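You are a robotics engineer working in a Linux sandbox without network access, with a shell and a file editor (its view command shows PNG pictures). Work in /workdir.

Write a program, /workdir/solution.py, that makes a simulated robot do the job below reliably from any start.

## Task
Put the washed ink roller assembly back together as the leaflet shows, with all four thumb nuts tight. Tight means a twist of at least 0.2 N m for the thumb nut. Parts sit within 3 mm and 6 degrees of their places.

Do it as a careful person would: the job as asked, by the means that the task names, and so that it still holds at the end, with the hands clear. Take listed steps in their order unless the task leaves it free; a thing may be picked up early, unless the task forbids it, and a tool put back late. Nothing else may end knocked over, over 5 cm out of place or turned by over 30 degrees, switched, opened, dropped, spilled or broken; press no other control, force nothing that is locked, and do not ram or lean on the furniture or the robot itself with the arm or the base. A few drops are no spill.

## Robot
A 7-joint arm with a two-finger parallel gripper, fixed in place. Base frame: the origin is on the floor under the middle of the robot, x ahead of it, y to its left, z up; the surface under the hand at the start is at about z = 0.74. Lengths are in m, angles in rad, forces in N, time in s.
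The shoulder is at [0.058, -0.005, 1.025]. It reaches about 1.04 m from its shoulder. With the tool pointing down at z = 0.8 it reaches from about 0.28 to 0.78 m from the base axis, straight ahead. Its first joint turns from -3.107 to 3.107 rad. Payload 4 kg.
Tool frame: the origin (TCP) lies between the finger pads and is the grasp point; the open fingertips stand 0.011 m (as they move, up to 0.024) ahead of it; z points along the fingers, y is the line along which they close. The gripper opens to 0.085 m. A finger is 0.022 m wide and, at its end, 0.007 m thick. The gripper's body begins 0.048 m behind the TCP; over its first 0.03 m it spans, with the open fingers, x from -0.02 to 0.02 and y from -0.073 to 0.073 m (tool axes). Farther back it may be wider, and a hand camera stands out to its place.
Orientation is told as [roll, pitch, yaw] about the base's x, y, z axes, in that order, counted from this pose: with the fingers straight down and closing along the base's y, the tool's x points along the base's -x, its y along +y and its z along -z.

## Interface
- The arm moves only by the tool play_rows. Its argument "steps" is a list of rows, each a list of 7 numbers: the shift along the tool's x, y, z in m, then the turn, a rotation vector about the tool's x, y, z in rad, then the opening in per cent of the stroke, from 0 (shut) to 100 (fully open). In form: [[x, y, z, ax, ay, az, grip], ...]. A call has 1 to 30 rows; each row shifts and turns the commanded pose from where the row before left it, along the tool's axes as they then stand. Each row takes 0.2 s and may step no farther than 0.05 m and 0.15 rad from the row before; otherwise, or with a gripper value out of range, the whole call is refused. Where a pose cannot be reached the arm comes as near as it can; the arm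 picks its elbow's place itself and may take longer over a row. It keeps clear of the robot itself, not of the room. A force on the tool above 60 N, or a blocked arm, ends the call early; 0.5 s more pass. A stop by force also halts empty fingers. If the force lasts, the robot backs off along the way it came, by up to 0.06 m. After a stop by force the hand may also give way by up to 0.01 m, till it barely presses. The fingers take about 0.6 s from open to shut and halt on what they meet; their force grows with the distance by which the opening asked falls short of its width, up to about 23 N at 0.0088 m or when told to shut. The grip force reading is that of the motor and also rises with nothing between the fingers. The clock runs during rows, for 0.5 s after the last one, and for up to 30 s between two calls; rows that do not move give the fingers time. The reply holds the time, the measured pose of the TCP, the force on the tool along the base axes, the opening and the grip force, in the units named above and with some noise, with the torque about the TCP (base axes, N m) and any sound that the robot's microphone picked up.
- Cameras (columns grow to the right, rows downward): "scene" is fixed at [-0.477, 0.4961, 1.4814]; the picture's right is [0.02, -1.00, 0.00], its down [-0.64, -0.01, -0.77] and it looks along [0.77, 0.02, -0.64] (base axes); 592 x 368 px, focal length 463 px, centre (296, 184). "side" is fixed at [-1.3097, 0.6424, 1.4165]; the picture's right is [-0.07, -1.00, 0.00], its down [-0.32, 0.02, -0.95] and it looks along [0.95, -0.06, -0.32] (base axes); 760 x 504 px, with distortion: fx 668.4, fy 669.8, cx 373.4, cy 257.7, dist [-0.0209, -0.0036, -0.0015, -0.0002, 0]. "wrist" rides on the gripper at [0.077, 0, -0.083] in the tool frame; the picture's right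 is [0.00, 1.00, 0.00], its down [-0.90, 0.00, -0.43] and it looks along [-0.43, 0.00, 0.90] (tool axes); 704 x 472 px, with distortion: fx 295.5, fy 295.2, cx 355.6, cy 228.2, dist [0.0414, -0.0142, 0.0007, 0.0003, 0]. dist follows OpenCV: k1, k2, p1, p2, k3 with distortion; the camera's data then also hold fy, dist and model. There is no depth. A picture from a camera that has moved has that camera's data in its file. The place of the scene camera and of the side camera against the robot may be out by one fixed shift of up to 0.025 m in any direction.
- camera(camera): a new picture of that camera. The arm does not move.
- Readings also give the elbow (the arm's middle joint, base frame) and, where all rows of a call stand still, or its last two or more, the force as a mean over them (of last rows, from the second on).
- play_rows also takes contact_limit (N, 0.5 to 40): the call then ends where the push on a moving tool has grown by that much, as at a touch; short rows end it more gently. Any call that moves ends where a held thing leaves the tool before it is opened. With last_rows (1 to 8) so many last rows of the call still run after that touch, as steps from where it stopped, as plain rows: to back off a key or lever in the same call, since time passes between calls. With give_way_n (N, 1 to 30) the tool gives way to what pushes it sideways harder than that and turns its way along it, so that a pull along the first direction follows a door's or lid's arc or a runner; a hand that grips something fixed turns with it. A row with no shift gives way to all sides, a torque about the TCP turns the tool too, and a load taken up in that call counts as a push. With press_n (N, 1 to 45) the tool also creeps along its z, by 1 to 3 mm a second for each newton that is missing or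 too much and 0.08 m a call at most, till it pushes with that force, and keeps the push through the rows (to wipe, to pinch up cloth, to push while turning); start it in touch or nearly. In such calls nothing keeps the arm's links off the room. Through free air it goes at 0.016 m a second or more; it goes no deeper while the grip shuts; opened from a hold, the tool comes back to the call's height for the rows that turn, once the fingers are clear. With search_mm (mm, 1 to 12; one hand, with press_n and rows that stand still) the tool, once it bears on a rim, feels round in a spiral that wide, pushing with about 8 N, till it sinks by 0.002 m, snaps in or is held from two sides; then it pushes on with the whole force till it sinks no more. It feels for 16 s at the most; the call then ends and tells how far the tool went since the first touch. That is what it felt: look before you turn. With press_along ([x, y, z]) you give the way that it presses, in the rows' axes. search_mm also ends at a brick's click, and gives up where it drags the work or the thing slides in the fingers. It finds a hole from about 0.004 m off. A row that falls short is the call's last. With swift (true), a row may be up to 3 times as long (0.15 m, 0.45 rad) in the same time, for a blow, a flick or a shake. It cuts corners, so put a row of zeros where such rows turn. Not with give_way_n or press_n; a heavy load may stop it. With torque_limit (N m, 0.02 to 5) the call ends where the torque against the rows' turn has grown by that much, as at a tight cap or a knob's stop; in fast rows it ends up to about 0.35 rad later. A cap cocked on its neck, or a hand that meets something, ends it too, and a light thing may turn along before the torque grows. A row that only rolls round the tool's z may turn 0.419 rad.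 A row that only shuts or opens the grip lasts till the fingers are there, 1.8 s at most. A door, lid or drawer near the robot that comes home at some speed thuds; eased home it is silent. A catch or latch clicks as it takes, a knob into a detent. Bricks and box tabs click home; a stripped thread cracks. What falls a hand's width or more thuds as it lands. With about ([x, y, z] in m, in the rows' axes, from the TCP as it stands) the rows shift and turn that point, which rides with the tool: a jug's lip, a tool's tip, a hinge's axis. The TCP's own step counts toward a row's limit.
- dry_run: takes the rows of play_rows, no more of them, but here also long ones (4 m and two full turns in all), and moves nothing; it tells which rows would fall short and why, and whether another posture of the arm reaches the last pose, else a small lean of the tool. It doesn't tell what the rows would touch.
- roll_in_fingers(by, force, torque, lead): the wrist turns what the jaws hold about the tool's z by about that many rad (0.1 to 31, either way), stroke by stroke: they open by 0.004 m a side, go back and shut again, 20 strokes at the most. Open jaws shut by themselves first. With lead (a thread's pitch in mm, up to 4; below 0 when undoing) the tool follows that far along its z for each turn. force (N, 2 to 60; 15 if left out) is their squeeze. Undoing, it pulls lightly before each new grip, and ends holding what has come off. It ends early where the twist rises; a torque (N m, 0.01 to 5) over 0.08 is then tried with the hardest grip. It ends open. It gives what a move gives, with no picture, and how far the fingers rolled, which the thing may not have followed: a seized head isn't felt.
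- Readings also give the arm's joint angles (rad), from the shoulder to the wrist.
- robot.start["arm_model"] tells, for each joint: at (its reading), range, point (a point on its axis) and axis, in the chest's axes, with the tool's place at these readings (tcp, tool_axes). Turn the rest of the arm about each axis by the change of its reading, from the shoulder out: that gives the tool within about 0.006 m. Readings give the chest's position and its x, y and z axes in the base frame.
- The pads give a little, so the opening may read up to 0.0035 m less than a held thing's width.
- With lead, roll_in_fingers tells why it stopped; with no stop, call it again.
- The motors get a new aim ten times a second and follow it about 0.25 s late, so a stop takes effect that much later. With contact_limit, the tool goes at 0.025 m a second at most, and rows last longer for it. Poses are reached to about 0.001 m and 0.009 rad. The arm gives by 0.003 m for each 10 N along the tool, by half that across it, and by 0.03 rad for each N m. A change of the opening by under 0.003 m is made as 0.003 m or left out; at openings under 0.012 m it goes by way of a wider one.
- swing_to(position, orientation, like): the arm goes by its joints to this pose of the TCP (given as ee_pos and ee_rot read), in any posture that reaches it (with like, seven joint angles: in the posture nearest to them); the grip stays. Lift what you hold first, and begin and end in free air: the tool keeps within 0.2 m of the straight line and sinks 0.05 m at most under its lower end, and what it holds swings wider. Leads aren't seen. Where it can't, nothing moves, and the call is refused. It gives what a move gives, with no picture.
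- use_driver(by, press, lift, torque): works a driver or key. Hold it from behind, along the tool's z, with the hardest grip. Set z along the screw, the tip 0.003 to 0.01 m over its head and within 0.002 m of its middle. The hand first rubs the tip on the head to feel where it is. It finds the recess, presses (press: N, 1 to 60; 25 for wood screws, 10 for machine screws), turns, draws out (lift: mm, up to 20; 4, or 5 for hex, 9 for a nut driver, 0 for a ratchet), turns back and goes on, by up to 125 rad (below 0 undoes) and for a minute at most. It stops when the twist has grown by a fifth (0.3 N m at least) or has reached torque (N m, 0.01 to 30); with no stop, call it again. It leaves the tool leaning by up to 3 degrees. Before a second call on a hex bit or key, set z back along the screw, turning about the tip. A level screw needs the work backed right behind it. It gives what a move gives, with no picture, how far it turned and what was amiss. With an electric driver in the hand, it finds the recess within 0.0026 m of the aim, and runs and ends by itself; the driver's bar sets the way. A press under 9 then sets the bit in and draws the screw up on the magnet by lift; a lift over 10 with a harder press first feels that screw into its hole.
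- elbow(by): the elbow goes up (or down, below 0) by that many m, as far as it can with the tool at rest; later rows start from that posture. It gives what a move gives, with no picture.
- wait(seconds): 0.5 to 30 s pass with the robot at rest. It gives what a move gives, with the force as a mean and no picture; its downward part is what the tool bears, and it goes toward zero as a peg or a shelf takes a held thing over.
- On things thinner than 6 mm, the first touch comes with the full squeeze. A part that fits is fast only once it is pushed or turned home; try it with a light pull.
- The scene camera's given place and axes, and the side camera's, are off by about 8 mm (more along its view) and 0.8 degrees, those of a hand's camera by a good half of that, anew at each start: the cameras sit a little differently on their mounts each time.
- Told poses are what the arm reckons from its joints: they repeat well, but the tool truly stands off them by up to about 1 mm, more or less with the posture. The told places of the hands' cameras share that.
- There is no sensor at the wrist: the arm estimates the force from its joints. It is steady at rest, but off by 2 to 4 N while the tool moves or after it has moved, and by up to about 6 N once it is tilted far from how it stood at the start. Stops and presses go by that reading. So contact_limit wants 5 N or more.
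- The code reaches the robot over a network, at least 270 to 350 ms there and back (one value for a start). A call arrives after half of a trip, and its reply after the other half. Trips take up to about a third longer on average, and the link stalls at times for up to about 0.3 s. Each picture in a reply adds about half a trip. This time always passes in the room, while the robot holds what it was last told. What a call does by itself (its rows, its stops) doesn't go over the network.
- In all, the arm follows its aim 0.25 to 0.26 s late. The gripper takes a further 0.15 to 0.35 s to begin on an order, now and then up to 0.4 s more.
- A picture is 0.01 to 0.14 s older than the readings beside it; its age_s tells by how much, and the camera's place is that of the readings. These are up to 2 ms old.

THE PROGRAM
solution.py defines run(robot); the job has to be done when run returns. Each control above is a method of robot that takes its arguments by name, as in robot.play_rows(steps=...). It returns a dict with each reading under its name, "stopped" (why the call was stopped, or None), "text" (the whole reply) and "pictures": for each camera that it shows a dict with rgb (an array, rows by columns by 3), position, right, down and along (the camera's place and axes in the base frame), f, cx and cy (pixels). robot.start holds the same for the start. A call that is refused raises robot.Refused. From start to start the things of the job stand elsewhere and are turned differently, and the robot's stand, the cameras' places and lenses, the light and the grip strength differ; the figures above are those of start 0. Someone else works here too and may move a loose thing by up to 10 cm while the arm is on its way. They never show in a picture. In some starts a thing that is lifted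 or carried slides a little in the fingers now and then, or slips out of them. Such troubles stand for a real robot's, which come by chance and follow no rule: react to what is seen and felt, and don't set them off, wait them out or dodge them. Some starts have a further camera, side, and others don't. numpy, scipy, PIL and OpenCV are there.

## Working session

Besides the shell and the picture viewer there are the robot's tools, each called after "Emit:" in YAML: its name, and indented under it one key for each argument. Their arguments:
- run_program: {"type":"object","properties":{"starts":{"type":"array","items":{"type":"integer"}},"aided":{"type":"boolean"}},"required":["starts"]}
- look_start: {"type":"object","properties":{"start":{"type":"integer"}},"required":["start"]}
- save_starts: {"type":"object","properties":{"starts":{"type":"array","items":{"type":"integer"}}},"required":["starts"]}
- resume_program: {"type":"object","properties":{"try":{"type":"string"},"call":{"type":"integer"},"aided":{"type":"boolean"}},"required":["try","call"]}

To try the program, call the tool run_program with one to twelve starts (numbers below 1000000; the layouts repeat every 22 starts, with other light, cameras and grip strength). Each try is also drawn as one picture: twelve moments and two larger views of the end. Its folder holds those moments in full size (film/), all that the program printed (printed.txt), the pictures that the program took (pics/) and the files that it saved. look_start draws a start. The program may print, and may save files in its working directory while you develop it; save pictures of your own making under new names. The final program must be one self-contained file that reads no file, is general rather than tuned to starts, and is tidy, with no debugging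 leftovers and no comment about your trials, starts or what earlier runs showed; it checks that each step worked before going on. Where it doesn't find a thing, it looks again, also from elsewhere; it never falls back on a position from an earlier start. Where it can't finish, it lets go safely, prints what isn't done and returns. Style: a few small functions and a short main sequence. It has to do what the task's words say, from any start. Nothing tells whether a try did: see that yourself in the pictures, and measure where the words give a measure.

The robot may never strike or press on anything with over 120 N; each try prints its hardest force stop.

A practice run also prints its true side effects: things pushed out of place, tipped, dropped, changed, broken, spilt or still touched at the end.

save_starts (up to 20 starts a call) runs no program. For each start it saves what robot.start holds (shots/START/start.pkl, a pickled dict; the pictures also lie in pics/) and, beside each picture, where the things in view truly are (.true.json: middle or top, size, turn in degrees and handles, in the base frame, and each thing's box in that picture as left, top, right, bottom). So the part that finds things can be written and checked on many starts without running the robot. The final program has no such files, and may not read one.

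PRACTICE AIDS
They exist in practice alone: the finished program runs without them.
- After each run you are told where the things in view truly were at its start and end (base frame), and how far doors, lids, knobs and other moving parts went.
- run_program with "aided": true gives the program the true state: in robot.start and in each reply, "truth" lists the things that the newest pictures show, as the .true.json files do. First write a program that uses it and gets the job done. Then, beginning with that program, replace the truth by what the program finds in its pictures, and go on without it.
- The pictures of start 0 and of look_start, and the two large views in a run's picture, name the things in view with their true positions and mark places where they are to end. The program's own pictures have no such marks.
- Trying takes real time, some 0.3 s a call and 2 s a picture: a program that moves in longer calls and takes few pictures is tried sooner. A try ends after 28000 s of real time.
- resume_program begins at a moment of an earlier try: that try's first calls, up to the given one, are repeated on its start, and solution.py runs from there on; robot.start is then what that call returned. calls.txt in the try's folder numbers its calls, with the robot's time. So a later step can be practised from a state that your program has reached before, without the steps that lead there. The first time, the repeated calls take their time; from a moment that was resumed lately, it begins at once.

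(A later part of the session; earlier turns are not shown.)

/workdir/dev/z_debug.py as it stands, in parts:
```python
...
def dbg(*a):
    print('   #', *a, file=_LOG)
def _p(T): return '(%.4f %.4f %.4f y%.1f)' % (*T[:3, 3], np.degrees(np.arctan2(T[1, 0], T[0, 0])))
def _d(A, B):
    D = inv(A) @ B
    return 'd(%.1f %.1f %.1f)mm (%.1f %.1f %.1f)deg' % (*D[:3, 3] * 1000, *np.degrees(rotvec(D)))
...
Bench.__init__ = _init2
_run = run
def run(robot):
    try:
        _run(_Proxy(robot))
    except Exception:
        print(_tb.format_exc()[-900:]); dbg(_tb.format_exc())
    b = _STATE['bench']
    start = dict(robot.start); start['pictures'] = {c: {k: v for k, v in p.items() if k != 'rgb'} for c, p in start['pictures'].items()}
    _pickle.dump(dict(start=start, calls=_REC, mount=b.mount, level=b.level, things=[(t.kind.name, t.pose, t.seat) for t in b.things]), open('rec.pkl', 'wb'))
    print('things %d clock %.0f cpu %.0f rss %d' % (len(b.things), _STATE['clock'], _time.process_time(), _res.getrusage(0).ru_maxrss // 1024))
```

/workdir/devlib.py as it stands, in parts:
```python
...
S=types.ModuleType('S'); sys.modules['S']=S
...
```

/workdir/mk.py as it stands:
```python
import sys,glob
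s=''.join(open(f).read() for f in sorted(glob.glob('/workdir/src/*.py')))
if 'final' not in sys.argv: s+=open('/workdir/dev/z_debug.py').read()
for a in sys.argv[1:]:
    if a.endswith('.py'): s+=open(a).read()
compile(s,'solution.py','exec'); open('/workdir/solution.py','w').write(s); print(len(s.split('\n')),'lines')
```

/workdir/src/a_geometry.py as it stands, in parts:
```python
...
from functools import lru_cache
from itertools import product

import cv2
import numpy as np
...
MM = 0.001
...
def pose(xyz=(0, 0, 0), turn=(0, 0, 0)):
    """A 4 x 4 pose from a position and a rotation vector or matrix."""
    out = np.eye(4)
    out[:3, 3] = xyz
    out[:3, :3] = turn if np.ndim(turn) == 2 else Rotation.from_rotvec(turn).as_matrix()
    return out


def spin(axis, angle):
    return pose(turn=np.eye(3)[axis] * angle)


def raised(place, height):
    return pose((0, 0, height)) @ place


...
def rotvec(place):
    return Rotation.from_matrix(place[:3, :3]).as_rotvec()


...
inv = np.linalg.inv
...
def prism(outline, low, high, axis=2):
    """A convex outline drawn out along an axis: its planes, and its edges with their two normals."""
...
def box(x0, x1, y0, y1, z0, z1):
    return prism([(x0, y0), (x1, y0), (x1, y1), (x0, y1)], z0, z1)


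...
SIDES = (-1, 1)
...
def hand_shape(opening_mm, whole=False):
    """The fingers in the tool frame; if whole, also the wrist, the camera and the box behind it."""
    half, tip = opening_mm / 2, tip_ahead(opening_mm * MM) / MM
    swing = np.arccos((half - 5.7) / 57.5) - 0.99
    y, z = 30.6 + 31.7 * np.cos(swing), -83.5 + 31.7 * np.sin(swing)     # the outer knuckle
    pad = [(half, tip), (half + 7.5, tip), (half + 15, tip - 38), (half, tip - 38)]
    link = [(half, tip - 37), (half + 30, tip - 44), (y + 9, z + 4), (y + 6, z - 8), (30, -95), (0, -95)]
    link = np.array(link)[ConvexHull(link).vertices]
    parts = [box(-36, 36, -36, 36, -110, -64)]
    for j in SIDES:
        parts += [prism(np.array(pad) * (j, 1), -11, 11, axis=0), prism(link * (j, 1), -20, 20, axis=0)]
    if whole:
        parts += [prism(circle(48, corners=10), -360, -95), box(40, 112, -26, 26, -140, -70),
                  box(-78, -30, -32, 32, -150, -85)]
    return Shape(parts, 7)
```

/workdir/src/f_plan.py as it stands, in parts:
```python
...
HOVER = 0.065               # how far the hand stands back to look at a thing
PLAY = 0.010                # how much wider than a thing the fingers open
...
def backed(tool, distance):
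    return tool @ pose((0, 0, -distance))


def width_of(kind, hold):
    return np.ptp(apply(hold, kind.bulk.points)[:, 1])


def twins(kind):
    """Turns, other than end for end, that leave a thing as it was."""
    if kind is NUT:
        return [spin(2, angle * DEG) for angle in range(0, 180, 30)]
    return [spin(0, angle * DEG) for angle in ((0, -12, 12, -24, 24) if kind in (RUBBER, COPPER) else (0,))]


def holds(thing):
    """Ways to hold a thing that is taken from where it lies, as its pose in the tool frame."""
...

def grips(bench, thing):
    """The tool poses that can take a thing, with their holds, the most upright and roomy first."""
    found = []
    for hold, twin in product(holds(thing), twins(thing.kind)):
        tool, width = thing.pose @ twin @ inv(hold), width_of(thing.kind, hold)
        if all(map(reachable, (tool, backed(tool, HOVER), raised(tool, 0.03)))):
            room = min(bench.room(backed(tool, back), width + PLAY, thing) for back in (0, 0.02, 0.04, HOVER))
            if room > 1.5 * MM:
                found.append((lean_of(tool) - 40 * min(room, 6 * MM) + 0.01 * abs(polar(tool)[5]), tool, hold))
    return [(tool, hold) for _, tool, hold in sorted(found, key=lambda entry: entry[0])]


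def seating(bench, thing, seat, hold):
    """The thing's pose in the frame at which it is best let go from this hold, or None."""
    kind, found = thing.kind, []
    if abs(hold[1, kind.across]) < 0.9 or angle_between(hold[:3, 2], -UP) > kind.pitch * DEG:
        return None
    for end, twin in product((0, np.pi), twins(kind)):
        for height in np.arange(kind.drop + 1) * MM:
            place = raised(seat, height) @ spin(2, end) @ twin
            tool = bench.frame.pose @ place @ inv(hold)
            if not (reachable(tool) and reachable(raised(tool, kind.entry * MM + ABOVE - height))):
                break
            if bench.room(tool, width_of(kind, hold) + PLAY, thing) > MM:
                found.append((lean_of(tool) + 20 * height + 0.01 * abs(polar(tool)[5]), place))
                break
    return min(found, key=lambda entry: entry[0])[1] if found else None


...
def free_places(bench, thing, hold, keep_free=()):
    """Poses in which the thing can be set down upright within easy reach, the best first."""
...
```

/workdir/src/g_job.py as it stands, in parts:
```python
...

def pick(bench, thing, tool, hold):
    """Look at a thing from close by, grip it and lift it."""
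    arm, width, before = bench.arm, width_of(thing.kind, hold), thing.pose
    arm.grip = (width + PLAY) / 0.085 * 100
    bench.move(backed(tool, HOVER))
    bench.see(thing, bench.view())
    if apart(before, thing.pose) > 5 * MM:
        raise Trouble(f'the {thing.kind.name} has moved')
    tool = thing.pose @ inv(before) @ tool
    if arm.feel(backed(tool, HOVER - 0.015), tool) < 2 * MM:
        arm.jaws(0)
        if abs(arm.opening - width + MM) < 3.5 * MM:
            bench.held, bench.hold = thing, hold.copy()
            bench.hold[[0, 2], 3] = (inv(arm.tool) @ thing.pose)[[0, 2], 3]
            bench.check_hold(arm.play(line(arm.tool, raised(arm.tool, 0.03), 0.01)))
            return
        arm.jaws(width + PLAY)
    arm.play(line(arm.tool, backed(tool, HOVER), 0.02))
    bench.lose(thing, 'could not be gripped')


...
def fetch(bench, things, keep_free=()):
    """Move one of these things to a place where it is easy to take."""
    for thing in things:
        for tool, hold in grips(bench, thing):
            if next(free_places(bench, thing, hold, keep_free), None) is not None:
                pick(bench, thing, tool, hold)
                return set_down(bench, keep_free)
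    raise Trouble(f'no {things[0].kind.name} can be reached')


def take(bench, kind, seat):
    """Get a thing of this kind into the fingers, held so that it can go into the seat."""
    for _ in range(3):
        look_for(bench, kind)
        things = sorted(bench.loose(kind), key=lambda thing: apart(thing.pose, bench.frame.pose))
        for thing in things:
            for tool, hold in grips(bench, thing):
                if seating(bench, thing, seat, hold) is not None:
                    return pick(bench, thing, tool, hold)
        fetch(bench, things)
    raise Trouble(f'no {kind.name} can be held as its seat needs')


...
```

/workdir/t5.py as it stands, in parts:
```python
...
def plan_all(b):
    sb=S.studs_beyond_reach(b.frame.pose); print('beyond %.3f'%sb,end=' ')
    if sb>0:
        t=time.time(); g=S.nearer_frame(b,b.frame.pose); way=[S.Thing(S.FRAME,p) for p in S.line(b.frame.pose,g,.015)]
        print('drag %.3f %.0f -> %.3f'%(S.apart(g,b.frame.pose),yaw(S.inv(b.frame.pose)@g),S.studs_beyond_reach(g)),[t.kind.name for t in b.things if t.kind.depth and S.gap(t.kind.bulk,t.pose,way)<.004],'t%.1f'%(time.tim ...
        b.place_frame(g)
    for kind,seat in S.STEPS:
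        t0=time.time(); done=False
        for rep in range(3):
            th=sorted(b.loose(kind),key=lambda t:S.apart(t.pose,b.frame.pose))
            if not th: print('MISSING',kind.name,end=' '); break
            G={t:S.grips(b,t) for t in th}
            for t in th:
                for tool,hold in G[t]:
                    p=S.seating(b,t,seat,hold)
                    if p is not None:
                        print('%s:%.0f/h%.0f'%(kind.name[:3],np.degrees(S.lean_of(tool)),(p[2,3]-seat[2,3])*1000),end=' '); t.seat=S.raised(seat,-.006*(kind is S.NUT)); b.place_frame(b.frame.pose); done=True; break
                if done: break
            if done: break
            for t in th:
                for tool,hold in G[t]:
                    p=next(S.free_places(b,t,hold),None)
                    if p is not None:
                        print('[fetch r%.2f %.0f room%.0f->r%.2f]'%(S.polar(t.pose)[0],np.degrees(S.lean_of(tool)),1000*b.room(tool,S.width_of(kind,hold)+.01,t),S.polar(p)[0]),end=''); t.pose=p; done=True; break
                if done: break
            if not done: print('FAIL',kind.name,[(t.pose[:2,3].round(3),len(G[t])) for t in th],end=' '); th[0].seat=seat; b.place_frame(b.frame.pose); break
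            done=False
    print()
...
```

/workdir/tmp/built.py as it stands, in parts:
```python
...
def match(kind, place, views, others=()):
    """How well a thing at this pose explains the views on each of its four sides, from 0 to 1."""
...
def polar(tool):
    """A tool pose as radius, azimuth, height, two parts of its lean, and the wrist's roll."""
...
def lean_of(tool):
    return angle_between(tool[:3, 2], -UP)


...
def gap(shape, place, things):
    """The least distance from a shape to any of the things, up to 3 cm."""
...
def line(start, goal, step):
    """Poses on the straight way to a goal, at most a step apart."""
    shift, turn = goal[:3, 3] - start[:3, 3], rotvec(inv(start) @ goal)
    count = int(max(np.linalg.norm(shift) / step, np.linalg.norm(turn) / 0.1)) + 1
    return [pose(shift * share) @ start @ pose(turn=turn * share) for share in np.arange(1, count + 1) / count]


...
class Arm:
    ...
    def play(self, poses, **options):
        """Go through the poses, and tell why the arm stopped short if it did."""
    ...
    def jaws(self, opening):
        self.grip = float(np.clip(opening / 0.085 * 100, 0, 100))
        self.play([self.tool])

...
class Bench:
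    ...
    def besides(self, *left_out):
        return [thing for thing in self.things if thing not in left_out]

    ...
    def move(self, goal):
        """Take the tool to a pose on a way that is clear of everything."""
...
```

```bash
cd /workdir && python - <<'E'
p='src/a_geometry.py'; s=open(p).read()
a=s.index("    link = [(half, tip - 37)"); b=s.index("    if whole:")
s=s[:a]+'''    outer = [(half, tip - 37), (half + 30, tip - 44), (y + 9, z + 4), (y + 6, z - 8), (30, -95), (0, -95)]
    inner = [(half, tip - 41), (half + 13, tip - 38), (half + 17, tip - 47), (24, -84), (4, -80)]
    parts = [box(-36, 36, -36, 36, -110, -64)]
    for j, (outline, side) in product(SIDES, ((pad, 11), (outer, 14), (inner, 20))):
        parts.append(prism(np.array(outline)[ConvexHull(outline).vertices] * (j, 1), -side, side, axis=0))
'''+s[b:]
open(p,'w').write(s)
p='src/f_plan.py'; s=open(p).read()
a=s.index("def grips("); b=s.index("def seating(")
s=s[:a]+'''class Grip(NamedTuple):
    tool: np.ndarray
    hold: np.ndarray
    opening: float


def grips(bench, thing):
    """The grips that can take a thing: the upright and roomy ones first, then those that turn it a little."""
    kind, options, tight = thing.kind, [], []
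    for hold, twin, skew in product(holds(thing), twins(kind), (0,) if len(twins(kind)) > 1 else (0, -0.25, 0.25)):
        place = pose(thing.pose[:3, 3], spin(2, skew)[:3, :3] @ thing.pose[:3, :3]) @ twin
        grip = Grip(place @ inv(hold), hold, width_of(kind, hold) + PLAY + 0.026 * abs(skew))
        options.append((lean_of(grip.tool) + 2 * abs(skew) + 0.01 * abs(polar(grip.tool)[5]), skew, grip))
    for _, skew, grip in sorted(options, key=lambda option: option[0]):
        if not all(map(reachable, (grip.tool, backed(grip.tool, HOVER), raised(grip.tool, 0.03)))):
            continue
        if skew and gap(kind.bulk, grip.tool @ grip.hold, bench.besides(thing)) < 2 * MM:
            continue
        room = min(bench.room(backed(grip.tool, back), grip.opening, thing) for back in (0, 0.02, 0.04, HOVER))
        if room > 5 * MM:
            yield grip
        elif room > 1.5 * MM:
            tight.append((room, grip))
    yield from (grip for _, grip in sorted(tight, key=lambda option: -option[0]))


'''+s[b:]
open(p,'w').write(s)
p='src/a_geometry.py'; s=open(p).read()
s=s.replace("from itertools import product\n","from itertools import product\nfrom typing import NamedTuple\n")
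open(p,'w').write(s)
p='src/g_job.py'; s=open(p).read()
s=s.replace("def pick(bench, thing, tool, hold):","def pick(bench, thing, grip):")
s=s.replace('''    arm, width, before = bench.arm, width_of(thing.kind, hold), thing.pose
    arm.grip = (width + PLAY) / 0.085 * 100
    bench.move(backed(tool, HOVER))''','''    arm, width, before = bench.arm, width_of(thing.kind, grip.hold), thing.pose
    arm.grip = grip.opening / 0.085 * 100
    bench.move(backed(grip.tool, HOVER))''')
s=s.replace("tool = thing.pose @ inv(before) @ tool","tool = thing.pose @ inv(before) @ grip.tool")
s=s.replace("thing, hold.copy()","thing, grip.hold.copy()").replace("        arm.jaws(width + PLAY)\n    arm.play(line(arm.tool, backed","        arm.jaws(grip.opening)\n    arm.play(line(arm.tool, backed")
s=s.replace("for tool, hold in grips(bench, thing):","for grip in grips(bench, thing):").replace("free_places(bench, thing, hold, keep_free)","free_places(bench, thing, grip.hold, keep_free)").replace("pick(bench, thing, tool, hold)","pick(bench, thing, grip)").replace("seating(bench, thing, seat, hold) is","seating(bench, thing, seat, grip.hold) is")
open(p,'w').write(s)
s=open('t5.py').read()
s=s.replace("G={t:S.grips(b,t) for t in th}","G={t:list(S.grips(b,t)) for t in th}").replace("for tool,hold in G[t]","for tool,hold,op in G[t]").replace("S.width_of(kind,hold)+.01,t)","op,t)")
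open('t5.py','w').write(s)
E
python t5.py 009_start57 009_start64
python - <<'E'
s=open('/workdir/dev/z_debug.py').read()
s=s.replace("_run = run\n",'''def _wrap(owner, name, after):
    f = owner[name] if isinstance(owner, dict) else getattr(owner, name)
    def g(*a, **k):
        return after(f, *a, **k)
    if isinstance(owner, dict): owner[name] = g
    else: setattr(owner, name, g)
def _see(f, s, thing, view):
    before = thing.pose
    try: f(s, thing, view)
    finally: dbg('see', thing.kind.name, _p(thing.pose), _d(before, thing.pose), 'match %.2f' % match(thing.kind, thing.pose, [view], s.besides(thing)))
_wrap(Bench, 'see', _see)
def _see_held(f, s, view):
    before = s.hold; f(s, view); h = s.hold
    dbg('held', s.held.kind.name, 'tool-frame shift (%.1f %.1f %.1f)' % tuple((h[:3, 3] - before[:3, 3]) * 1000), 'turn %.1f' % np.degrees(rotvec(h @ inv(before))[1]), 'match %.2f' % match(s.held.kind, s.held.pose, [view]), 'nominal %.2f' % match(s.held.kind, s.arm.tool @ before, [view]))
    _EV.append(('held', len(_REC), s.held.kind.name, before, h))
_wrap(Bench, 'see_held', _see_held)
_EV = []
def _step(name):
    def g(f, bench, *a, **k):
        dbg('==', name, *[x.kind.name + _p(x.pose) if isinstance(x, Thing) else x.name if isinstance(x, Kind) else 'lean %.0f' % np.degrees(lean_of(x.tool)) if isinstance(x, Grip) else '' for x in a])
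        _EV.append(('step', len(_REC), name, [(t.kind.name, t.pose, t.seat) for t in bench.things], bench.hold))
        try: return f(bench, *a, **k)
        except Trouble as t:
            dbg('!! Trouble in', name, t); raise
    _wrap(globals(), name, g)
for _n in ('fit_part', 'pick', 'set_down', 'insert', 'tighten', 'check', 'draw_frame_near'): _step(_n)
def _feel(f, s, *goals, **k):
    out = f(s, *goals, **k); dbg('feel short %.1f' % (out * 1000), _d(goals[-1], s.tool)); return out
_wrap(Arm, 'feel', _feel)
_run = run
''').replace("dict(start=start, calls=_REC,","dict(start=start, calls=_REC, events=_EV,")
open('/workdir/dev/z_debug.py','w').write(s)
E
python mk.py
```

```text
009_start57 beyond -0.069 dri:0/h0 bro:0/h0 bro:0/h0 bro:0/h0 bro:0/h0 nyl:0/h0 [fetch r0.89 56 room18->r0.66]nyl:0/h0 rub:0/h0 rub:0/h0 MISSING copper roller kee:0/h0 kee:0/h0 thu:0/h0 [fetch r0.81 20 room9->r0.66]thu:0/h0 [fetch r0.72 10 room9->r0.42]thu:0/h0 [fetch r0.74 10 room9->r0.66]thu:0/h0 
   t 6.6
009_start64 beyond 0.051 drag 0.042 12 -> -0.002 ['bronze bearing'] t0.1 dri:0/h0 bro:0/h0 bro:0/h0 bro:10/h0 [fetch r0.58 20 room2->r0.51]bro:0/h0 nyl:0/h0 nyl:20/h0 rub:0/h0 rub:0/h0 cop:0/h7 kee:0/h7 [fetch r0.81 20 room6->r0.66]kee:0/h7 thu:0/h0 thu:0/h0 thu:0/h0 thu:0/h0 
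   t 6.8
1240 lines
```

Emit:
run_program:
  starts: [44,57,64,50]

```text
start 44: the program ran to its end; ended at 339 s after 128 calls; force stops 0; side effects: ik roller2 is still touched; picture: runs/010_start44/film.png
truly, at the start (base frame, m): roller frame middle [0.38, 0.454, 0.789], turned -33.0 degrees; drip pan middle [0.258, 0.356, 0.748], turned -57.0 degrees; bronze bearing middle [0.351, 0.262, 0.758], turned 16.0 degrees; bronze bearing middle [0.073, 0.602, 0.758], turned 10.0 degrees; nylon bearing middle [0.262, 0.623, 0.758], turned 57.0 degrees; nylon bearing middle [0.309, 0.596, 0.758], turned -155.0 degrees; bronze bearing middle [0.056, 0.76, 0.758], turned -19.0 degrees; bronze bearing middle [0.11, 0.491, 0.758], turned 49.0 degrees; rubber roller middle [0.547, 0.302, 0.769], turned -48.0 degrees; copper roller middle [0.603, 0.353, 0.769], turned -48.0 degrees; rubber roller middle [0.491, 0.252, 0.769], turned -48.0 degrees; keeper bar middle [0.218, 0.829, 0.745], turned -175.0 degrees; keeper bar middle [0.184, 0.601, 0.745], turned 66.0 degrees; thumb nut middle [0.058, 0.544, 0.747], turned -116.0 degrees; thumb nut middle [-0.011, 0.629, 0.747], turned -30.0 degrees; thumb nut middle [0.708, 0.252, 0.747], turned 72.0 degrees
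truly, at the end (base frame, m): roller frame middle [0.425, 0.526, 0.789], turned -39.0 degrees; drip pan middle [0.426, 0.526, 0.762], turned 141.0 degrees; bronze bearing middle [0.351, 0.548, 0.799], turned -39.0 degrees; bronze bearing middle [0.463, 0.458, 0.799], turned -39.0 degrees; nylon bearing middle [0.481, 0.481, 0.799], turned -39.0 degrees; nylon bearing middle [0.369, 0.571, 0.799], turned 141.0 degrees; bronze bearing middle [0.5, 0.503, 0.799], turned -39.0 degrees; bronze bearing middle [0.387, 0.594, 0.799], turned -39.0 degrees; rubber roller middle [0.408, 0.503, 0.792], turned -39.0 degrees; copper roller middle [0.6, 0.35, 0.769], turned -48.0 degrees; rubber roller middle [0.388, 0.471, 0.833], turned -37.0 degrees; keeper bar middle [0.218, 0.829, 0.745], turned -175.0 degrees; keeper bar middle [0.184, 0.601, 0.745], turned 66.0 degrees; thumb nut middle [0.058, 0.544, 0.747], turned -116.0 degrees; thumb nut middle [-0.011, 0.629, 0.747], turned -30.0 degrees; thumb nut middle [0.708, 0.252, 0.747], turned 72.0 degrees
the roller frame is not where it was; trying again
(_Proxy(robot))
    ~~~~^^^^^^^^^^^^^^^
  File "solution.py", line 1145, in run
    fit_part(bench, *steps[0])
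    ~~~~~~~~^^^^^^^^^^^^^^^^^^
  File "solution.py", line 1204, in g
    return after(f, *a, **k)
  File "solution.py", line 1222, in g
    try: return f(bench, *a, **k)
                ~^^^^^^^^^^^^^^^^
  File "solution.py", line 1096, in fit_part
    thing = insert(bench, seat)
  File "solution.py", line 1204, in g
    return after(f, *a, **k)
  File "solution.py", line 1222, in g
    try: return f(bench, *a, **k)
                ~^^^^^^^^^^^^^^^^
  File "solution.py", line 1039, in insert
    place = seating(bench, thing, seat, bench.hold)
  File "solution.py", line 910, in seating
    tool = bench.frame.pose @ place @ inv(hold)
           ^^^^^^^^^^^
  File "solution.py", line 664, in frame
    return next(thing for thing in self.things if thing.kind is FRAME)
StopIteration

things 18 clock 339 cpu 26 rss 323

start 57: the program ran to its end; ended at 468 s after 188 calls; force stops 0; side effects: ik bar1 is still touched; picture: runs/010_start57/film.png
truly, at the start (base frame, m): roller frame middle [0.354, 0.472, 0.789], turned -50.0 degrees; drip pan middle [0.303, 0.288, 0.748], turned 12.0 degrees; bronze bearing middle [0.474, 0.518, 0.758], turned 166.0 degrees; bronze bearing middle [0.237, 0.598, 0.758], turned -92.0 degrees; nylon bearing middle [0.35, 0.839, 0.758], turned -47.0 degrees; nylon bearing middle [0.167, 0.511, 0.758], turned -93.0 degrees; bronze bearing middle [0.103, 0.686, 0.758], turned -19.0 degrees; bronze bearing middle [0.277, 0.379, 0.758], turned 128.0 degrees; rubber roller middle [0.524, 0.26, 0.769], turned -59.0 degrees; copper roller middle [0.588, 0.299, 0.769], turned -59.0 degrees; rubber roller middle [0.46, 0.222, 0.769], turned -59.0 degrees; keeper bar middle [0.127, 0.627, 0.745], turned 138.0 degrees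; keeper bar middle [0.082, 0.517, 0.745], turned 51.0 degrees; thumb nut middle [-0.02, 0.733, 0.747], turned -160.0 degrees; thumb nut middle [0.087, 0.808, 0.747], turned 108.0 degrees; thumb nut middle [0.406, 0.143, 0.747], turned -109.0 degrees
truly, at the end (base frame, m): roller frame middle [0.354, 0.472, 0.789], turned -50.0 degrees; drip pan middle [0.352, 0.472, 0.764], turned 131.0 degrees; bronze bearing middle [0.378, 0.398, 0.799], turned -50.0 degrees; bronze bearing middle [0.329, 0.545, 0.799], turned -50.0 degrees; nylon bearing middle [0.307, 0.526, 0.799], turned -50.0 degrees; nylon bearing middle [0.4, 0.417, 0.799], turned -50.0 degrees; bronze bearing middle [0.285, 0.507, 0.799], turned -50.0 degrees; bronze bearing middle [0.422, 0.436, 0.799], turned 130.0 degrees; rubber roller middle [0.377, 0.49, 0.792], turned 130.0 degrees; copper roller middle [0.354, 0.471, 0.81], turned 130.0 degrees; rubber roller middle [0.332, 0.452, 0.792], turned 130.0 degrees; keeper bar middle [0.401, 0.418, 0.822], turned 130.0 degrees; keeper bar middle [0.306, 0.526, 0.859], turned -49.0 degrees; thumb nut middle [-0.02, 0.733, 0.747], turned -160.0 degrees; thumb nut middle [0.087, 0.808, 0.747], turned 108.0 degrees; thumb nut middle [0.406, 0.143, 0.747], turned -109.0 degrees
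the nylon bearing did not go in; trying again
the nylon bearing did not go in; trying again
the copper roller is not where it was; trying again
there is no free place for the keeper bar; trying again
there is no free place for the keeper bar; trying again
there is no free place for the keeper bar; trying again
there is no free place for the keeper bar; trying again
there is no free place for the keeper bar; trying again
there is no free place for the keeper bar; trying again
Stopped, as the keeper bar could not be fitted. Not fitted: keeper bar, thumb nut, thumb nut, thumb nut, thumb nut.
Traceback (most recent call last):
  File "solution.py", line 1233, in run
    _run(_Proxy(robot))
    ~~~~^^^^^^^^^^^^^^^
  File "solution.py", line 1149, in run
    leave(bench)
    ~~~~~^^^^^^^
  File "solution.py", line 1135, in leave
    set_down(bench)
    ~~~~~~~~^^^^^^^
  File "solution.py", line 1204, in g
    return after(f, *a, **k)
  File "solution.py", line 1222, in g
    try: return f(bench, *a, **k)
                ~^^^^^^^^^^^^^^^^
  File "solution.py", line 1000, in set_down
    raise Trouble(f'there is no free place for the {thing.kind.name}')
<run_path>.Trouble: there is no free place for the keeper bar

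things 19 clock 467 cpu 32 rss 331

start 64: the program ran to its end; ended at 94 s after 38 calls; force stops 0; side effects: none; picture: runs/010_start64/film.png
truly, at the start (base frame, m): roller frame middle [0.434, 0.571, 0.789], turned 133.0 degrees; drip pan middle [0.366, 0.387, 0.748], turned 66.0 degrees; bronze bearing middle [0.291, 0.53, 0.758], turned -45.0 degrees; bronze bearing middle [0.068, 0.721, 0.758], turned -155.0 degrees; nylon bearing middle [0.596, 0.518, 0.758], turned 48.0 degrees; nylon bearing middle [0.284, 0.446, 0.758], turned -25.0 degrees; bronze bearing middle [0.221, 0.533, 0.758], turned -45.0 degrees; bronze bearing middle [0.305, 0.636, 0.758], turned 36.0 degrees; rubber roller middle [0.566, 0.348, 0.769], turned -45.0 degrees; copper roller middle [0.619, 0.401, 0.769], turned -45.0 degrees; rubber roller middle [0.513, 0.295, 0.769], turned -45.0 degrees; keeper bar middle [0.307, 0.776, 0.745], turned 172.0 degrees; keeper bar middle [0.116, 0.674, 0.745], turned -66.0 degrees; thumb nut middle [0.176, 0.621, 0.747], turned -90.0 degrees; thumb nut middle [0.266, 0.666, 0.747], turned -166.0 degrees; thumb nut middle [0.455, 0.241, 0.747], turned 79.0 degrees
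truly, at the end (base frame, m): roller frame middle [0.434, 0.571, 0.789], turned 133.0 degrees; drip pan middle [0.366, 0.387, 0.748], turned 66.0 degrees; bronze bearing middle [0.147, 0.573, 0.758], turned 0.0 degrees; bronze bearing middle [0.068, 0.721, 0.758], turned -155.0 degrees; nylon bearing middle [0.596, 0.518, 0.758], turned 48.0 degrees; nylon bearing middle [0.284, 0.446, 0.758], turned -25.0 degrees; bronze bearing middle [0.221, 0.533, 0.758], turned -45.0 degrees; bronze bearing middle [0.305, 0.636, 0.758], turned 36.0 degrees; rubber roller middle [0.566, 0.348, 0.769], turned -45.0 degrees; copper roller middle [0.619, 0.401, 0.769], turned -45.0 degrees; rubber roller middle [0.513, 0.295, 0.769], turned -45.0 degrees; keeper bar middle [0.307, 0.776, 0.745], turned 172.0 degrees; keeper bar middle [0.116, 0.674, 0.745], turned -66.0 degrees; thumb nut middle [0.176, 0.621, 0.747], turned -90.0 degrees; thumb nut middle [0.266, 0.666, 0.747], turned -166.0 degrees; thumb nut middle [0.455, 0.241, 0.747], turned 79.0 degrees
Stopped, as the bronze bearing is not where it was. Not fitted: drip pan, bronze bearing, bronze bearing, bronze bearing, bronze bearing, nylon bearing, nylon bearing, rubber roller, rubber roller, copper roller, keeper bar, keeper bar, thumb nut, thumb nut, thumb nut, thumb nut.
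things 18 clock 94 cpu 22 rss 318

start 50: the program ran to its end; ended at 285 s after 88 calls; force stops 0; side effects: none; picture: runs/010_start50/film.png
truly, at the start (base frame, m): roller frame middle [0.598, 0.019, 0.789], turned -170.0 degrees; drip pan middle [0.411, 0.044, 0.748], turned -43.0 degrees; bronze bearing middle [0.562, 0.202, 0.758], turned 160.0 degrees; bronze bearing middle [0.44, 0.142, 0.758], turned 115.0 degrees; nylon bearing middle [0.64, 0.25, 0.758], turned 29.0 degrees; nylon bearing middle [0.827, 0.271, 0.758], turned 79.0 degrees; bronze bearing middle [0.456, 0.285, 0.758], turned 97.0 degrees; bronze bearing middle [0.602, 0.393, 0.758], turned 42.0 degrees; rubber roller middle [0.491, -0.245, 0.769], turned -90.0 degrees; copper roller middle [0.566, -0.245, 0.769], turned -90.0 degrees; rubber roller middle [0.416, -0.245, 0.769], turned -90.0 degrees; keeper bar middle [0.555, 0.329, 0.745], turned -79.0 degrees; keeper bar middle [0.454, 0.522, 0.745], turned 78.0 degrees; thumb nut middle [0.684, 0.444, 0.747], turned -91.0 degrees; thumb nut middle [0.483, 0.43, 0.747], turned -79.0 degrees; thumb nut middle [0.561, -0.388, 0.747], turned 127.0 degrees
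truly, at the end (base frame, m): roller frame middle [0.598, 0.019, 0.789], turned -170.0 degrees; drip pan middle [0.6, 0.018, 0.766], turned 11.0 degrees; bronze bearing middle [0.559, 0.158, 0.758], turned 120.0 degrees; bronze bearing middle [0.44, 0.142, 0.758], turned 115.0 degrees; nylon bearing middle [0.64, 0.25, 0.758], turned 29.0 degrees; nylon bearing middle [0.827, 0.271, 0.758], turned 79.0 degrees; bronze bearing middle [0.456, 0.285, 0.758], turned 97.0 degrees; bronze bearing middle [0.602, 0.393, 0.758], turned 42.0 degrees; rubber roller middle [0.491, -0.245, 0.769], turned -90.0 degrees; copper roller middle [0.566, -0.245, 0.769], turned -90.0 degrees; rubber roller middle [0.416, -0.245, 0.769], turned -90.0 degrees; keeper bar middle [0.555, 0.329, 0.745], turned -79.0 degrees; keeper bar middle [0.454, 0.522, 0.745], turned 78.0 degrees; thumb nut middle [0.684, 0.444, 0.747], turned -91.0 degrees; thumb nut middle [0.483, 0.43, 0.747], turned -79.0 degrees; thumb nut middle [0.561, -0.388, 0.747], turned 127.0 degrees
the drip pan could not be gripped; trying again
the bronze bearing did not go in; trying again
the bronze bearing did not go in; trying again
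the bronze bearing did not go in; trying again
the bronze bearing did not go in; trying again
the bronze bearing did not go in; trying again
the bronze bearing did not go in; trying again
Stopped, as the bronze bearing could not be fitted. Not fitted: bronze bearing, bronze bearing, bronze bearing, bronze bearing, nylon bearing, nylon bearing, rubber roller, rubber roller, copper roller, keeper bar, keeper bar, thumb nut, thumb nut, thumb nut, thumb nut.
~~^^^^^^^^^^^^^^^
  File "solution.py", line 1149, in run
    leave(bench)
    ~~~~~^^^^^^^
  File "solution.py", line 1135, in leave
    set_down(bench)
    ~~~~~~~~^^^^^^^
  File "solution.py", line 1204, in g
    return after(f, *a, **k)
  File "solution.py", line 1222, in g
    try: return f(bench, *a, **k)
                ~^^^^^^^^^^^^^^^^
  File "solution.py", line 1008, in set_down
    bench.see(thing, bench.view())
    ~~~~~~~~~^^^^^^^^^^^^^^^^^^^^^
  File "solution.py", line 1204, in g
    return after(f, *a, **k)
  File "solution.py", line 1209, in _see
    try: f(s, thing, view)
         ~^^^^^^^^^^^^^^^^
  File "solution.py", line 747, in see
    self.lose(thing, 'is not where it was')
    ~~~~~~~~~^^^^^^^^^^^^^^^^^^^^^^^^^^^^^^
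  File "solution.py", line 769, in lose
    raise Trouble(f'the {thing.kind.name} {how}')
<run_path>.Trouble: the bronze bearing is not where it was

things 17 clock 284 cpu 24 rss 310
```

```bash
cd /workdir && grep -E '#|stop' runs/010_start44/trace.txt | grep -v Traceback | cut -c1-170 | head -120; tail -32 runs/010_start44/trace.txt | head -12 | cut -c1-220
```

```text
   # cal (0.3784 0.4514 0.7400 y-33.1) d(-6.7 -3.0 1.6)mm (-0.6 -0.3 0.0)deg match 0.00
   # find leaflet [('(0.4680 0.5644 0.7400 y45.7)', 0.47)] cpu 1.1
15 play_rows 12 {'contact_limit': 7} t31 [0.3786 0.4519 0.7784] F [0.0, -0.7, 2.2] Mz -0.03 op 19.5 q3,7 0.27 0.20 elb 1.29 stopped in row 9: the force on the tool change
   # feel short 12.1 d(0.5 -0.2 -12.1)mm (-0.1 -0.1 0.1)deg
   # cal (0.3776 0.4523 0.7401 y-32.9) d(-7.1 -4.0 0.7)mm (-0.6 -0.2 -0.1)deg match 0.51
   # cal (0.3776 0.4525 0.7401 y-32.9) d(-6.8 -3.9 0.7)mm (-0.6 -0.2 -0.1)deg match 0.52
   # cal (0.3776 0.4527 0.7401 y-32.9) d(-6.6 -3.9 0.5)mm (-0.6 -0.2 -0.1)deg match 0.47
   # cal (0.3776 0.4526 0.7401 y-32.9) d(-6.5 -3.8 0.7)mm (-0.6 -0.2 -0.1)deg match 0.52
   # cal (0.3776 0.4526 0.7401 y-32.9) d(-6.5 -3.8 0.7)mm (-0.6 -0.2 -0.1)deg match 0.52
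   # find leaflet [('(0.4672 0.5665 0.7401 y45.8)', 0.48)] cpu 2.7
   # find rack [('(0.5456 0.3020 0.7401 y132.1)', 0.5)] cpu 3.3
   # find rubber roller [('(0.4892 0.2517 0.7691 y132.0)', 0.59), ('(0.5449 0.3019 0.7691 y132.1)', 0.59)] cpu 1.3
   # find copper roller [('(0.6008 0.3517 0.7691 y132.1)', 0.55)] cpu 1.3
   # find drip pan [('(0.2568 0.3547 0.7401 y123.5)', 0.51)] cpu 1.9
   # find keeper bar [('(0.1816 0.6001 0.7401 y-23.7)', 0.69), ('(0.2154 0.8278 0.7401 y94.8)', 0.62)] cpu 1.8
   # find bronze bearing [('(0.0703 0.6007 0.7401 y9.4)', 0.53), ('(0.3492 0.2608 0.7401 y16.1)', 0.49), ('(0.0539 0.7582 0.7401 y-18.8)', 0.47), ('(0.1076 0.4900 0.7401 
   # find nylon bearing [('(0.3070 0.5947 0.7401 y24.6)', 0.51), ('(0.2596 0.6219 0.7401 y57.8)', 0.5)] cpu 2.0
   # find thumb nut [('(0.7130 0.1031 0.7401 y-0.1)', 0.71), ('(0.7070 0.2508 0.7401 y0.3)', 0.69), ('(-0.0135 0.6276 0.7401 y-0.4)', 0.63), ('(0.0556 0.5429 0.7401 y0.7)
   # == draw_frame_near
   # == fit_part drip pan 
   # == pick drip pan(0.2568 0.3547 0.7401 y123.5) lean 0
   # see drip pan (0.2565 0.3552 0.7401 y123.2) d(0.7 -0.0 -0.0)mm (0.0 -0.0 -0.3)deg match 0.57
   # feel short 0.8 d(0.6 -0.1 0.5)mm (-0.1 0.3 -0.0)deg
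   # == insert 
   # held drip pan tool-frame shift (0.0 0.0 0.0) turn 0.0 match 0.23 nominal 0.23
   # see roller frame (0.3781 0.4526 0.7401 y-32.9) d(0.4 0.2 -0.0)mm (-0.0 0.0 -0.0)deg match 0.52
35 play_rows 6 {'contact_limit': 7} t96 [0.3793 0.4524 0.7861] F [1.2, -0.9, 0.1] Mz -0.13 op 56.1 q3,7 0.50 -1.17 elb 1.29 stopped in row 6: the force on the tool change
   # feel short 5.2 d(0.8 -0.5 -5.1)mm (-0.1 -0.0 0.2)deg
36 play_rows 3 {'press_n': 10, 'search_mm': 3, 'press_along': [0.0, -0.0019999986666669333, 0.9999980000006666]} t106 [0.3813 0.4539 0.7813] F [-0.9, -0.2, 0.2] Mz -0.26 
   # == check drip pan(0.3781 0.4526 0.7541 y-32.9)
   # see roller frame (0.3781 0.4526 0.7401 y-32.9) d(-0.0 0.1 -0.0)mm (-0.0 0.0 0.0)deg match 0.52
   # == fit_part bronze bearing 
   # == pick bronze bearing(0.3492 0.2608 0.7401 y16.1) lean 0
   # see bronze bearing (0.3491 0.2613 0.7401 y15.9) d(0.0 0.5 -0.0)mm (-0.0 -0.0 -0.2)deg match 0.53
   # feel short 1.1 d(-0.5 -0.6 0.7)mm (-0.2 0.2 0.0)deg
   # == insert 
   # held bronze bearing tool-frame shift (-3.1 -0.0 2.7) turn 0.4 match 0.47 nominal 0.24
   # see roller frame (0.3777 0.4534 0.7401 y-32.9) d(-0.7 0.4 -0.0)mm (-0.0 0.0 -0.0)deg match 0.56
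47 play_rows 22 {'contact_limit': 7} t132 [0.3034 0.4708 0.857 ] F [-0.2, 0.0, 0.4] Mz -0.14 op 18.9 q3,7 0.08 -0.05 elb 1.34 stopped in row 9: the force on the tool chan
   # feel short 33.3 d(-0.4 0.1 -33.3)mm (0.1 0.2 0.2)deg
48 play_rows 3 {'press_n': 10, 'search_mm': 3, 'press_along': [0.004999979166692709, 0.001999973666735683, 0.9999855000517084]} t138 [0.3035 0.4683 0.8213] F [-1.9, 0.1, 
   # == check bronze bearing(0.3016 0.4682 0.7811 y-32.9)
   # see roller frame (0.3778 0.4529 0.7401 y-32.9) d(0.3 -0.4 -0.0)mm (-0.0 0.0 0.1)deg match 0.60
   # == fit_part bronze bearing 
   # == pick bronze bearing(0.1076 0.4900 0.7401 y49.0) lean 0
   # see bronze bearing (0.1082 0.4903 0.7401 y48.9) d(0.6 -0.2 -0.0)mm (-0.0 -0.0 -0.1)deg match 0.54
   # feel short 1.0 d(-0.6 0.1 -0.8)mm (0.2 -0.0 -0.1)deg
   # == insert 
   # held bronze bearing tool-frame shift (-4.3 -0.0 2.2) turn 0.8 match 0.50 nominal 0.15
   # see roller frame (0.3776 0.4527 0.7401 y-32.8) d(-0.0 -0.2 -0.0)mm (-0.0 0.0 0.1)deg match 0.56
59 play_rows 22 {'contact_limit': 7} t159 [0.3348 0.5188 0.8562] F [-1.5, -2.0, -0.3] Mz -0.14 op 18.9 q3,7 0.05 -0.06 elb 1.31 stopped in row 8: the force on the tool ch
   # feel short 32.4 d(-1.4 0.2 -32.4)mm (-0.3 0.0 -0.1)deg
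60 play_rows 3 {'press_n': 10, 'search_mm': 3, 'press_along': [0.013999542671148512, -0.00499948917673762, 0.9998895028516754]} t174 [0.335  0.5182 0.8216] F [-1.0, -1.3,
   # == check bronze bearing(0.3328 0.5161 0.7811 y-32.8)
   # see roller frame (0.3777 0.4524 0.7401 y-32.8) d(0.2 -0.3 -0.0)mm (-0.0 -0.0 -0.1)deg match 0.55
   # == fit_part bronze bearing 
   # == pick bronze bearing(0.0703 0.6007 0.7401 y9.4) lean 0
   # see bronze bearing (0.0707 0.6009 0.7401 y9.8) d(0.5 0.2 -0.0)mm (-0.0 0.0 0.4)deg match 0.62
   # feel short 0.5 d(-0.3 0.3 -0.2)mm (0.2 0.3 0.0)deg
   # == insert 
   # held bronze bearing tool-frame shift (-2.1 -0.0 1.6) turn 0.0 match 0.46 nominal 0.29
   # see roller frame (0.3779 0.4527 0.7401 y-32.9) d(0.0 0.4 0.0)mm (-0.0 0.0 -0.1)deg match 0.58
   # feel short 1.5 d(-1.3 0.4 -0.7)mm (-0.1 0.1 0.2)deg
   # == check bronze bearing(0.4226 0.3892 0.7811 y-32.9)
   # see roller frame (0.3777 0.4529 0.7401 y-32.9) d(-0.3 0.1 -0.0)mm (-0.0 0.0 0.0)deg match 0.59
   # == fit_part bronze bearing 
   # == pick bronze bearing(0.0539 0.7582 0.7401 y-18.8) lean 10
   # see bronze bearing (0.0544 0.7588 0.7401 y-18.9) d(0.2 0.7 -0.0)mm (-0.0 -0.0 -0.1)deg match 0.61
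   # feel short 0.5 d(0.1 -0.3 -0.3)mm (-0.1 -0.1 -0.2)deg
   # == insert 
   # held bronze bearing tool-frame shift (0.2 0.0 -0.3) turn -0.9 match 0.43 nominal 0.38
   # see roller frame (0.3778 0.4531 0.7401 y-32.9) d(-0.1 0.3 0.0)mm (-0.0 0.0 0.0)deg match 0.59
   # feel short 1.4 d(0.2 1.2 -0.6)mm (-0.2 0.2 -0.1)deg
   # == check bronze bearing(0.4540 0.4384 0.7811 y-32.9)
   # see roller frame (0.3778 0.4530 0.7401 y-32.9) d(0.1 -0.1 0.0)mm (-0.0 0.0 -0.0)deg match 0.55
   # == fit_part nylon bearing 
   # == pick nylon bearing(0.3070 0.5947 0.7401 y24.6) lean 0
   # see nylon bearing (0.3069 0.5949 0.7401 y25.0) d(-0.0 0.2 -0.0)mm (-0.0 -0.0 0.4)deg match 0.64
   # feel short 0.2 d(0.0 0.1 0.1)mm (-0.0 0.2 0.2)deg
   # == insert 
   # held nylon bearing tool-frame shift (-2.6 -0.0 2.0) turn 0.2 match 0.56 nominal 0.27
   # see roller frame (0.3781 0.4531 0.7401 y-32.9) d(0.2 0.2 0.0)mm (0.0 -0.0 0.0)deg match 0.56
93 play_rows 22 {'contact_limit': 7} t250 [0.3195 0.4939 0.8566] F [0.3, -1.3, 1.5] Mz -0.06 op 18.9 q3,7 0.00 -0.08 elb 1.33 stopped in row 9: the force on the tool chan
   # feel short 33.2 d(-0.6 0.7 -33.2)mm (0.3 -0.0 -0.1)deg
94 play_rows 3 {'press_n': 10, 'search_mm': 3, 'press_along': [0.003999989333341867, 0.004999939166912708, 0.999979500136708]} t254 [0.3189 0.4932 0.8214] F [-1.0, -1.1, 
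   # == check nylon bearing(0.3176 0.4922 0.7811 y-32.9)
   # see roller frame (0.3779 0.4529 0.7401 y-32.9) d(-0.0 -0.2 0.0)mm (0.0 0.0 0.0)deg match 0.60
   # == fit_part nylon bearing 
   # == pick nylon bearing(0.2596 0.6219 0.7401 y57.8) lean 0
   # see nylon bearing (0.2598 0.6223 0.7401 y57.3) d(0.4 0.0 -0.0)mm (-0.0 0.0 -0.5)deg match 0.63
   # feel short 0.5 d(-0.3 0.1 0.4)mm (-0.1 0.2 -0.0)deg
   # == insert 
   # held nylon bearing tool-frame shift (-4.8 -0.0 3.3) turn 0.9 match 0.47 nominal 0.15
   # see roller frame (0.3777 0.4531 0.7401 y-32.9) d(-0.3 0.0 0.0)mm (-0.0 0.0 -0.0)deg match 0.54
105 play_rows 22 {'contact_limit': 7} t278 [0.4411 0.4183 0.8578] F [-0.3, -0.5, 0.5] Mz -0.04 op 18.9 q3,7 0.00 0.17 elb 1.32 stopped in row 9: the force on the tool cha
   # feel short 33.0 d(-0.6 0.1 -33.0)mm (-0.0 0.1 -0.2)deg
106 play_rows 3 {'press_n': 10, 'search_mm': 3, 'press_along': [0.013999542671148512, 0.0, 0.9999020016006561]} t285 [0.4406 0.4153 0.8217] F [-0.1, -1.7, 0.4] Mz -0.12 o
   # == check nylon bearing(0.4381 0.4140 0.7811 y-32.9)
   # see roller frame (0.3780 0.4532 0.7401 y-32.9) d(0.2 0.2 0.0)mm (-0.0 0.0 -0.0)deg match 0.55
   # == fit_part rubber roller 
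   # == pick rubber roller(0.5449 0.3019 0.7691 y132.1) lean 0
   # see rubber roller (0.5451 0.3018 0.7691 y132.1) d(-0.2 -0.0 0.0)mm (-0.0 0.0 -0.0)deg match 0.57
   # feel short 0.5 d(0.4 0.1 -0.2)mm (0.1 -0.0 -0.0)deg
   # == insert 
   # held rubber roller tool-frame shift (0.0 0.0 0.0) turn -0.0 match 0.11 nominal 0.11
   # see roller frame (0.3778 0.4523 0.7401 y-32.9) d(0.3 -0.8 -0.0)mm (-0.0 0.0 -0.0)deg match 0.52
117 play_rows 19 {'contact_limit': 7} t309 [0.3626 0.4293 0.8103] F [1.7, 1.5, -2.5] Mz 0.15 op 35.7 q3,7 0.36 -1.26 elb 1.32 stopped in row 19: the force on the tool cha
   # feel short 2.1 d(-0.4 -1.4 -1.5)mm (0.2 0.1 -0.2)deg
118 play_rows 3 {'press_n': 10, 'search_mm': 3, 'press_along': [-0.0019999986666669333, 0.0029999895000130247, 0.9999935000130415]} t320 [0.3637 0.4302 0.8087] F [-0.7, -
   # == check rubber roller(0.3621 0.4280 0.7921 y147.1)
   # see roller frame (0.3778 0.4526 0.7401 y-33.0) d(-0.2 0.2 -0.0)mm (-0.0 0.0 -0.0)deg match 0.60
   # == fit_part rubber roller 
   # == pick rubber roller(0.4892 0.2517 0.7691 y132.0) lean 0
   # see rubber roller (0.4871 0.2494 0.7691 y132.1) d(-0.3 3.1 -0.0)mm (0.0 0.0 0.1)deg match 0.55
   # feel short 1.0 d(-0.1 -0.6 -0.8)mm (0.5 -0.1 -0.0)deg
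   # == insert 
   # held rubber roller tool-frame shift (0.0 0.0 0.0) turn -0.0 match 0.24 nominal 0.24
   # see roller frame (0.3778 0.4526 0.7401 y-33.0) d(0.0 -0.0 0.0)mm (0.0 -0.0 -0.0)deg match 0.00
   # !! Trouble in insert the roller frame is not where it was
   # == insert 
   # held rubber roller tool-frame shift (0.0 0.0 0.0) turn -0.0 match 0.24 nominal 0.24
   # see roller frame (0.3778 0.4526 0.7401 y-33.0) d(0.0 -0.0 0.0)mm (0.0 -0.0 -0.0)deg match 0.00
   # !! Trouble in insert the roller frame is not where it was
   # == insert 
   # Traceback (most recent call last):
  File "solution.py", line 1233, in run
    _run(_Proxy(robot))
    ~~~~^^^^^^^^^^^^^^^
  File "solution.py", line 1145, in run
    fit_part(bench, *steps[0])
    ~~~~~~~~^^^^^^^^^^^^^^^^^^
  File "solution.py", line 1204, in g
```

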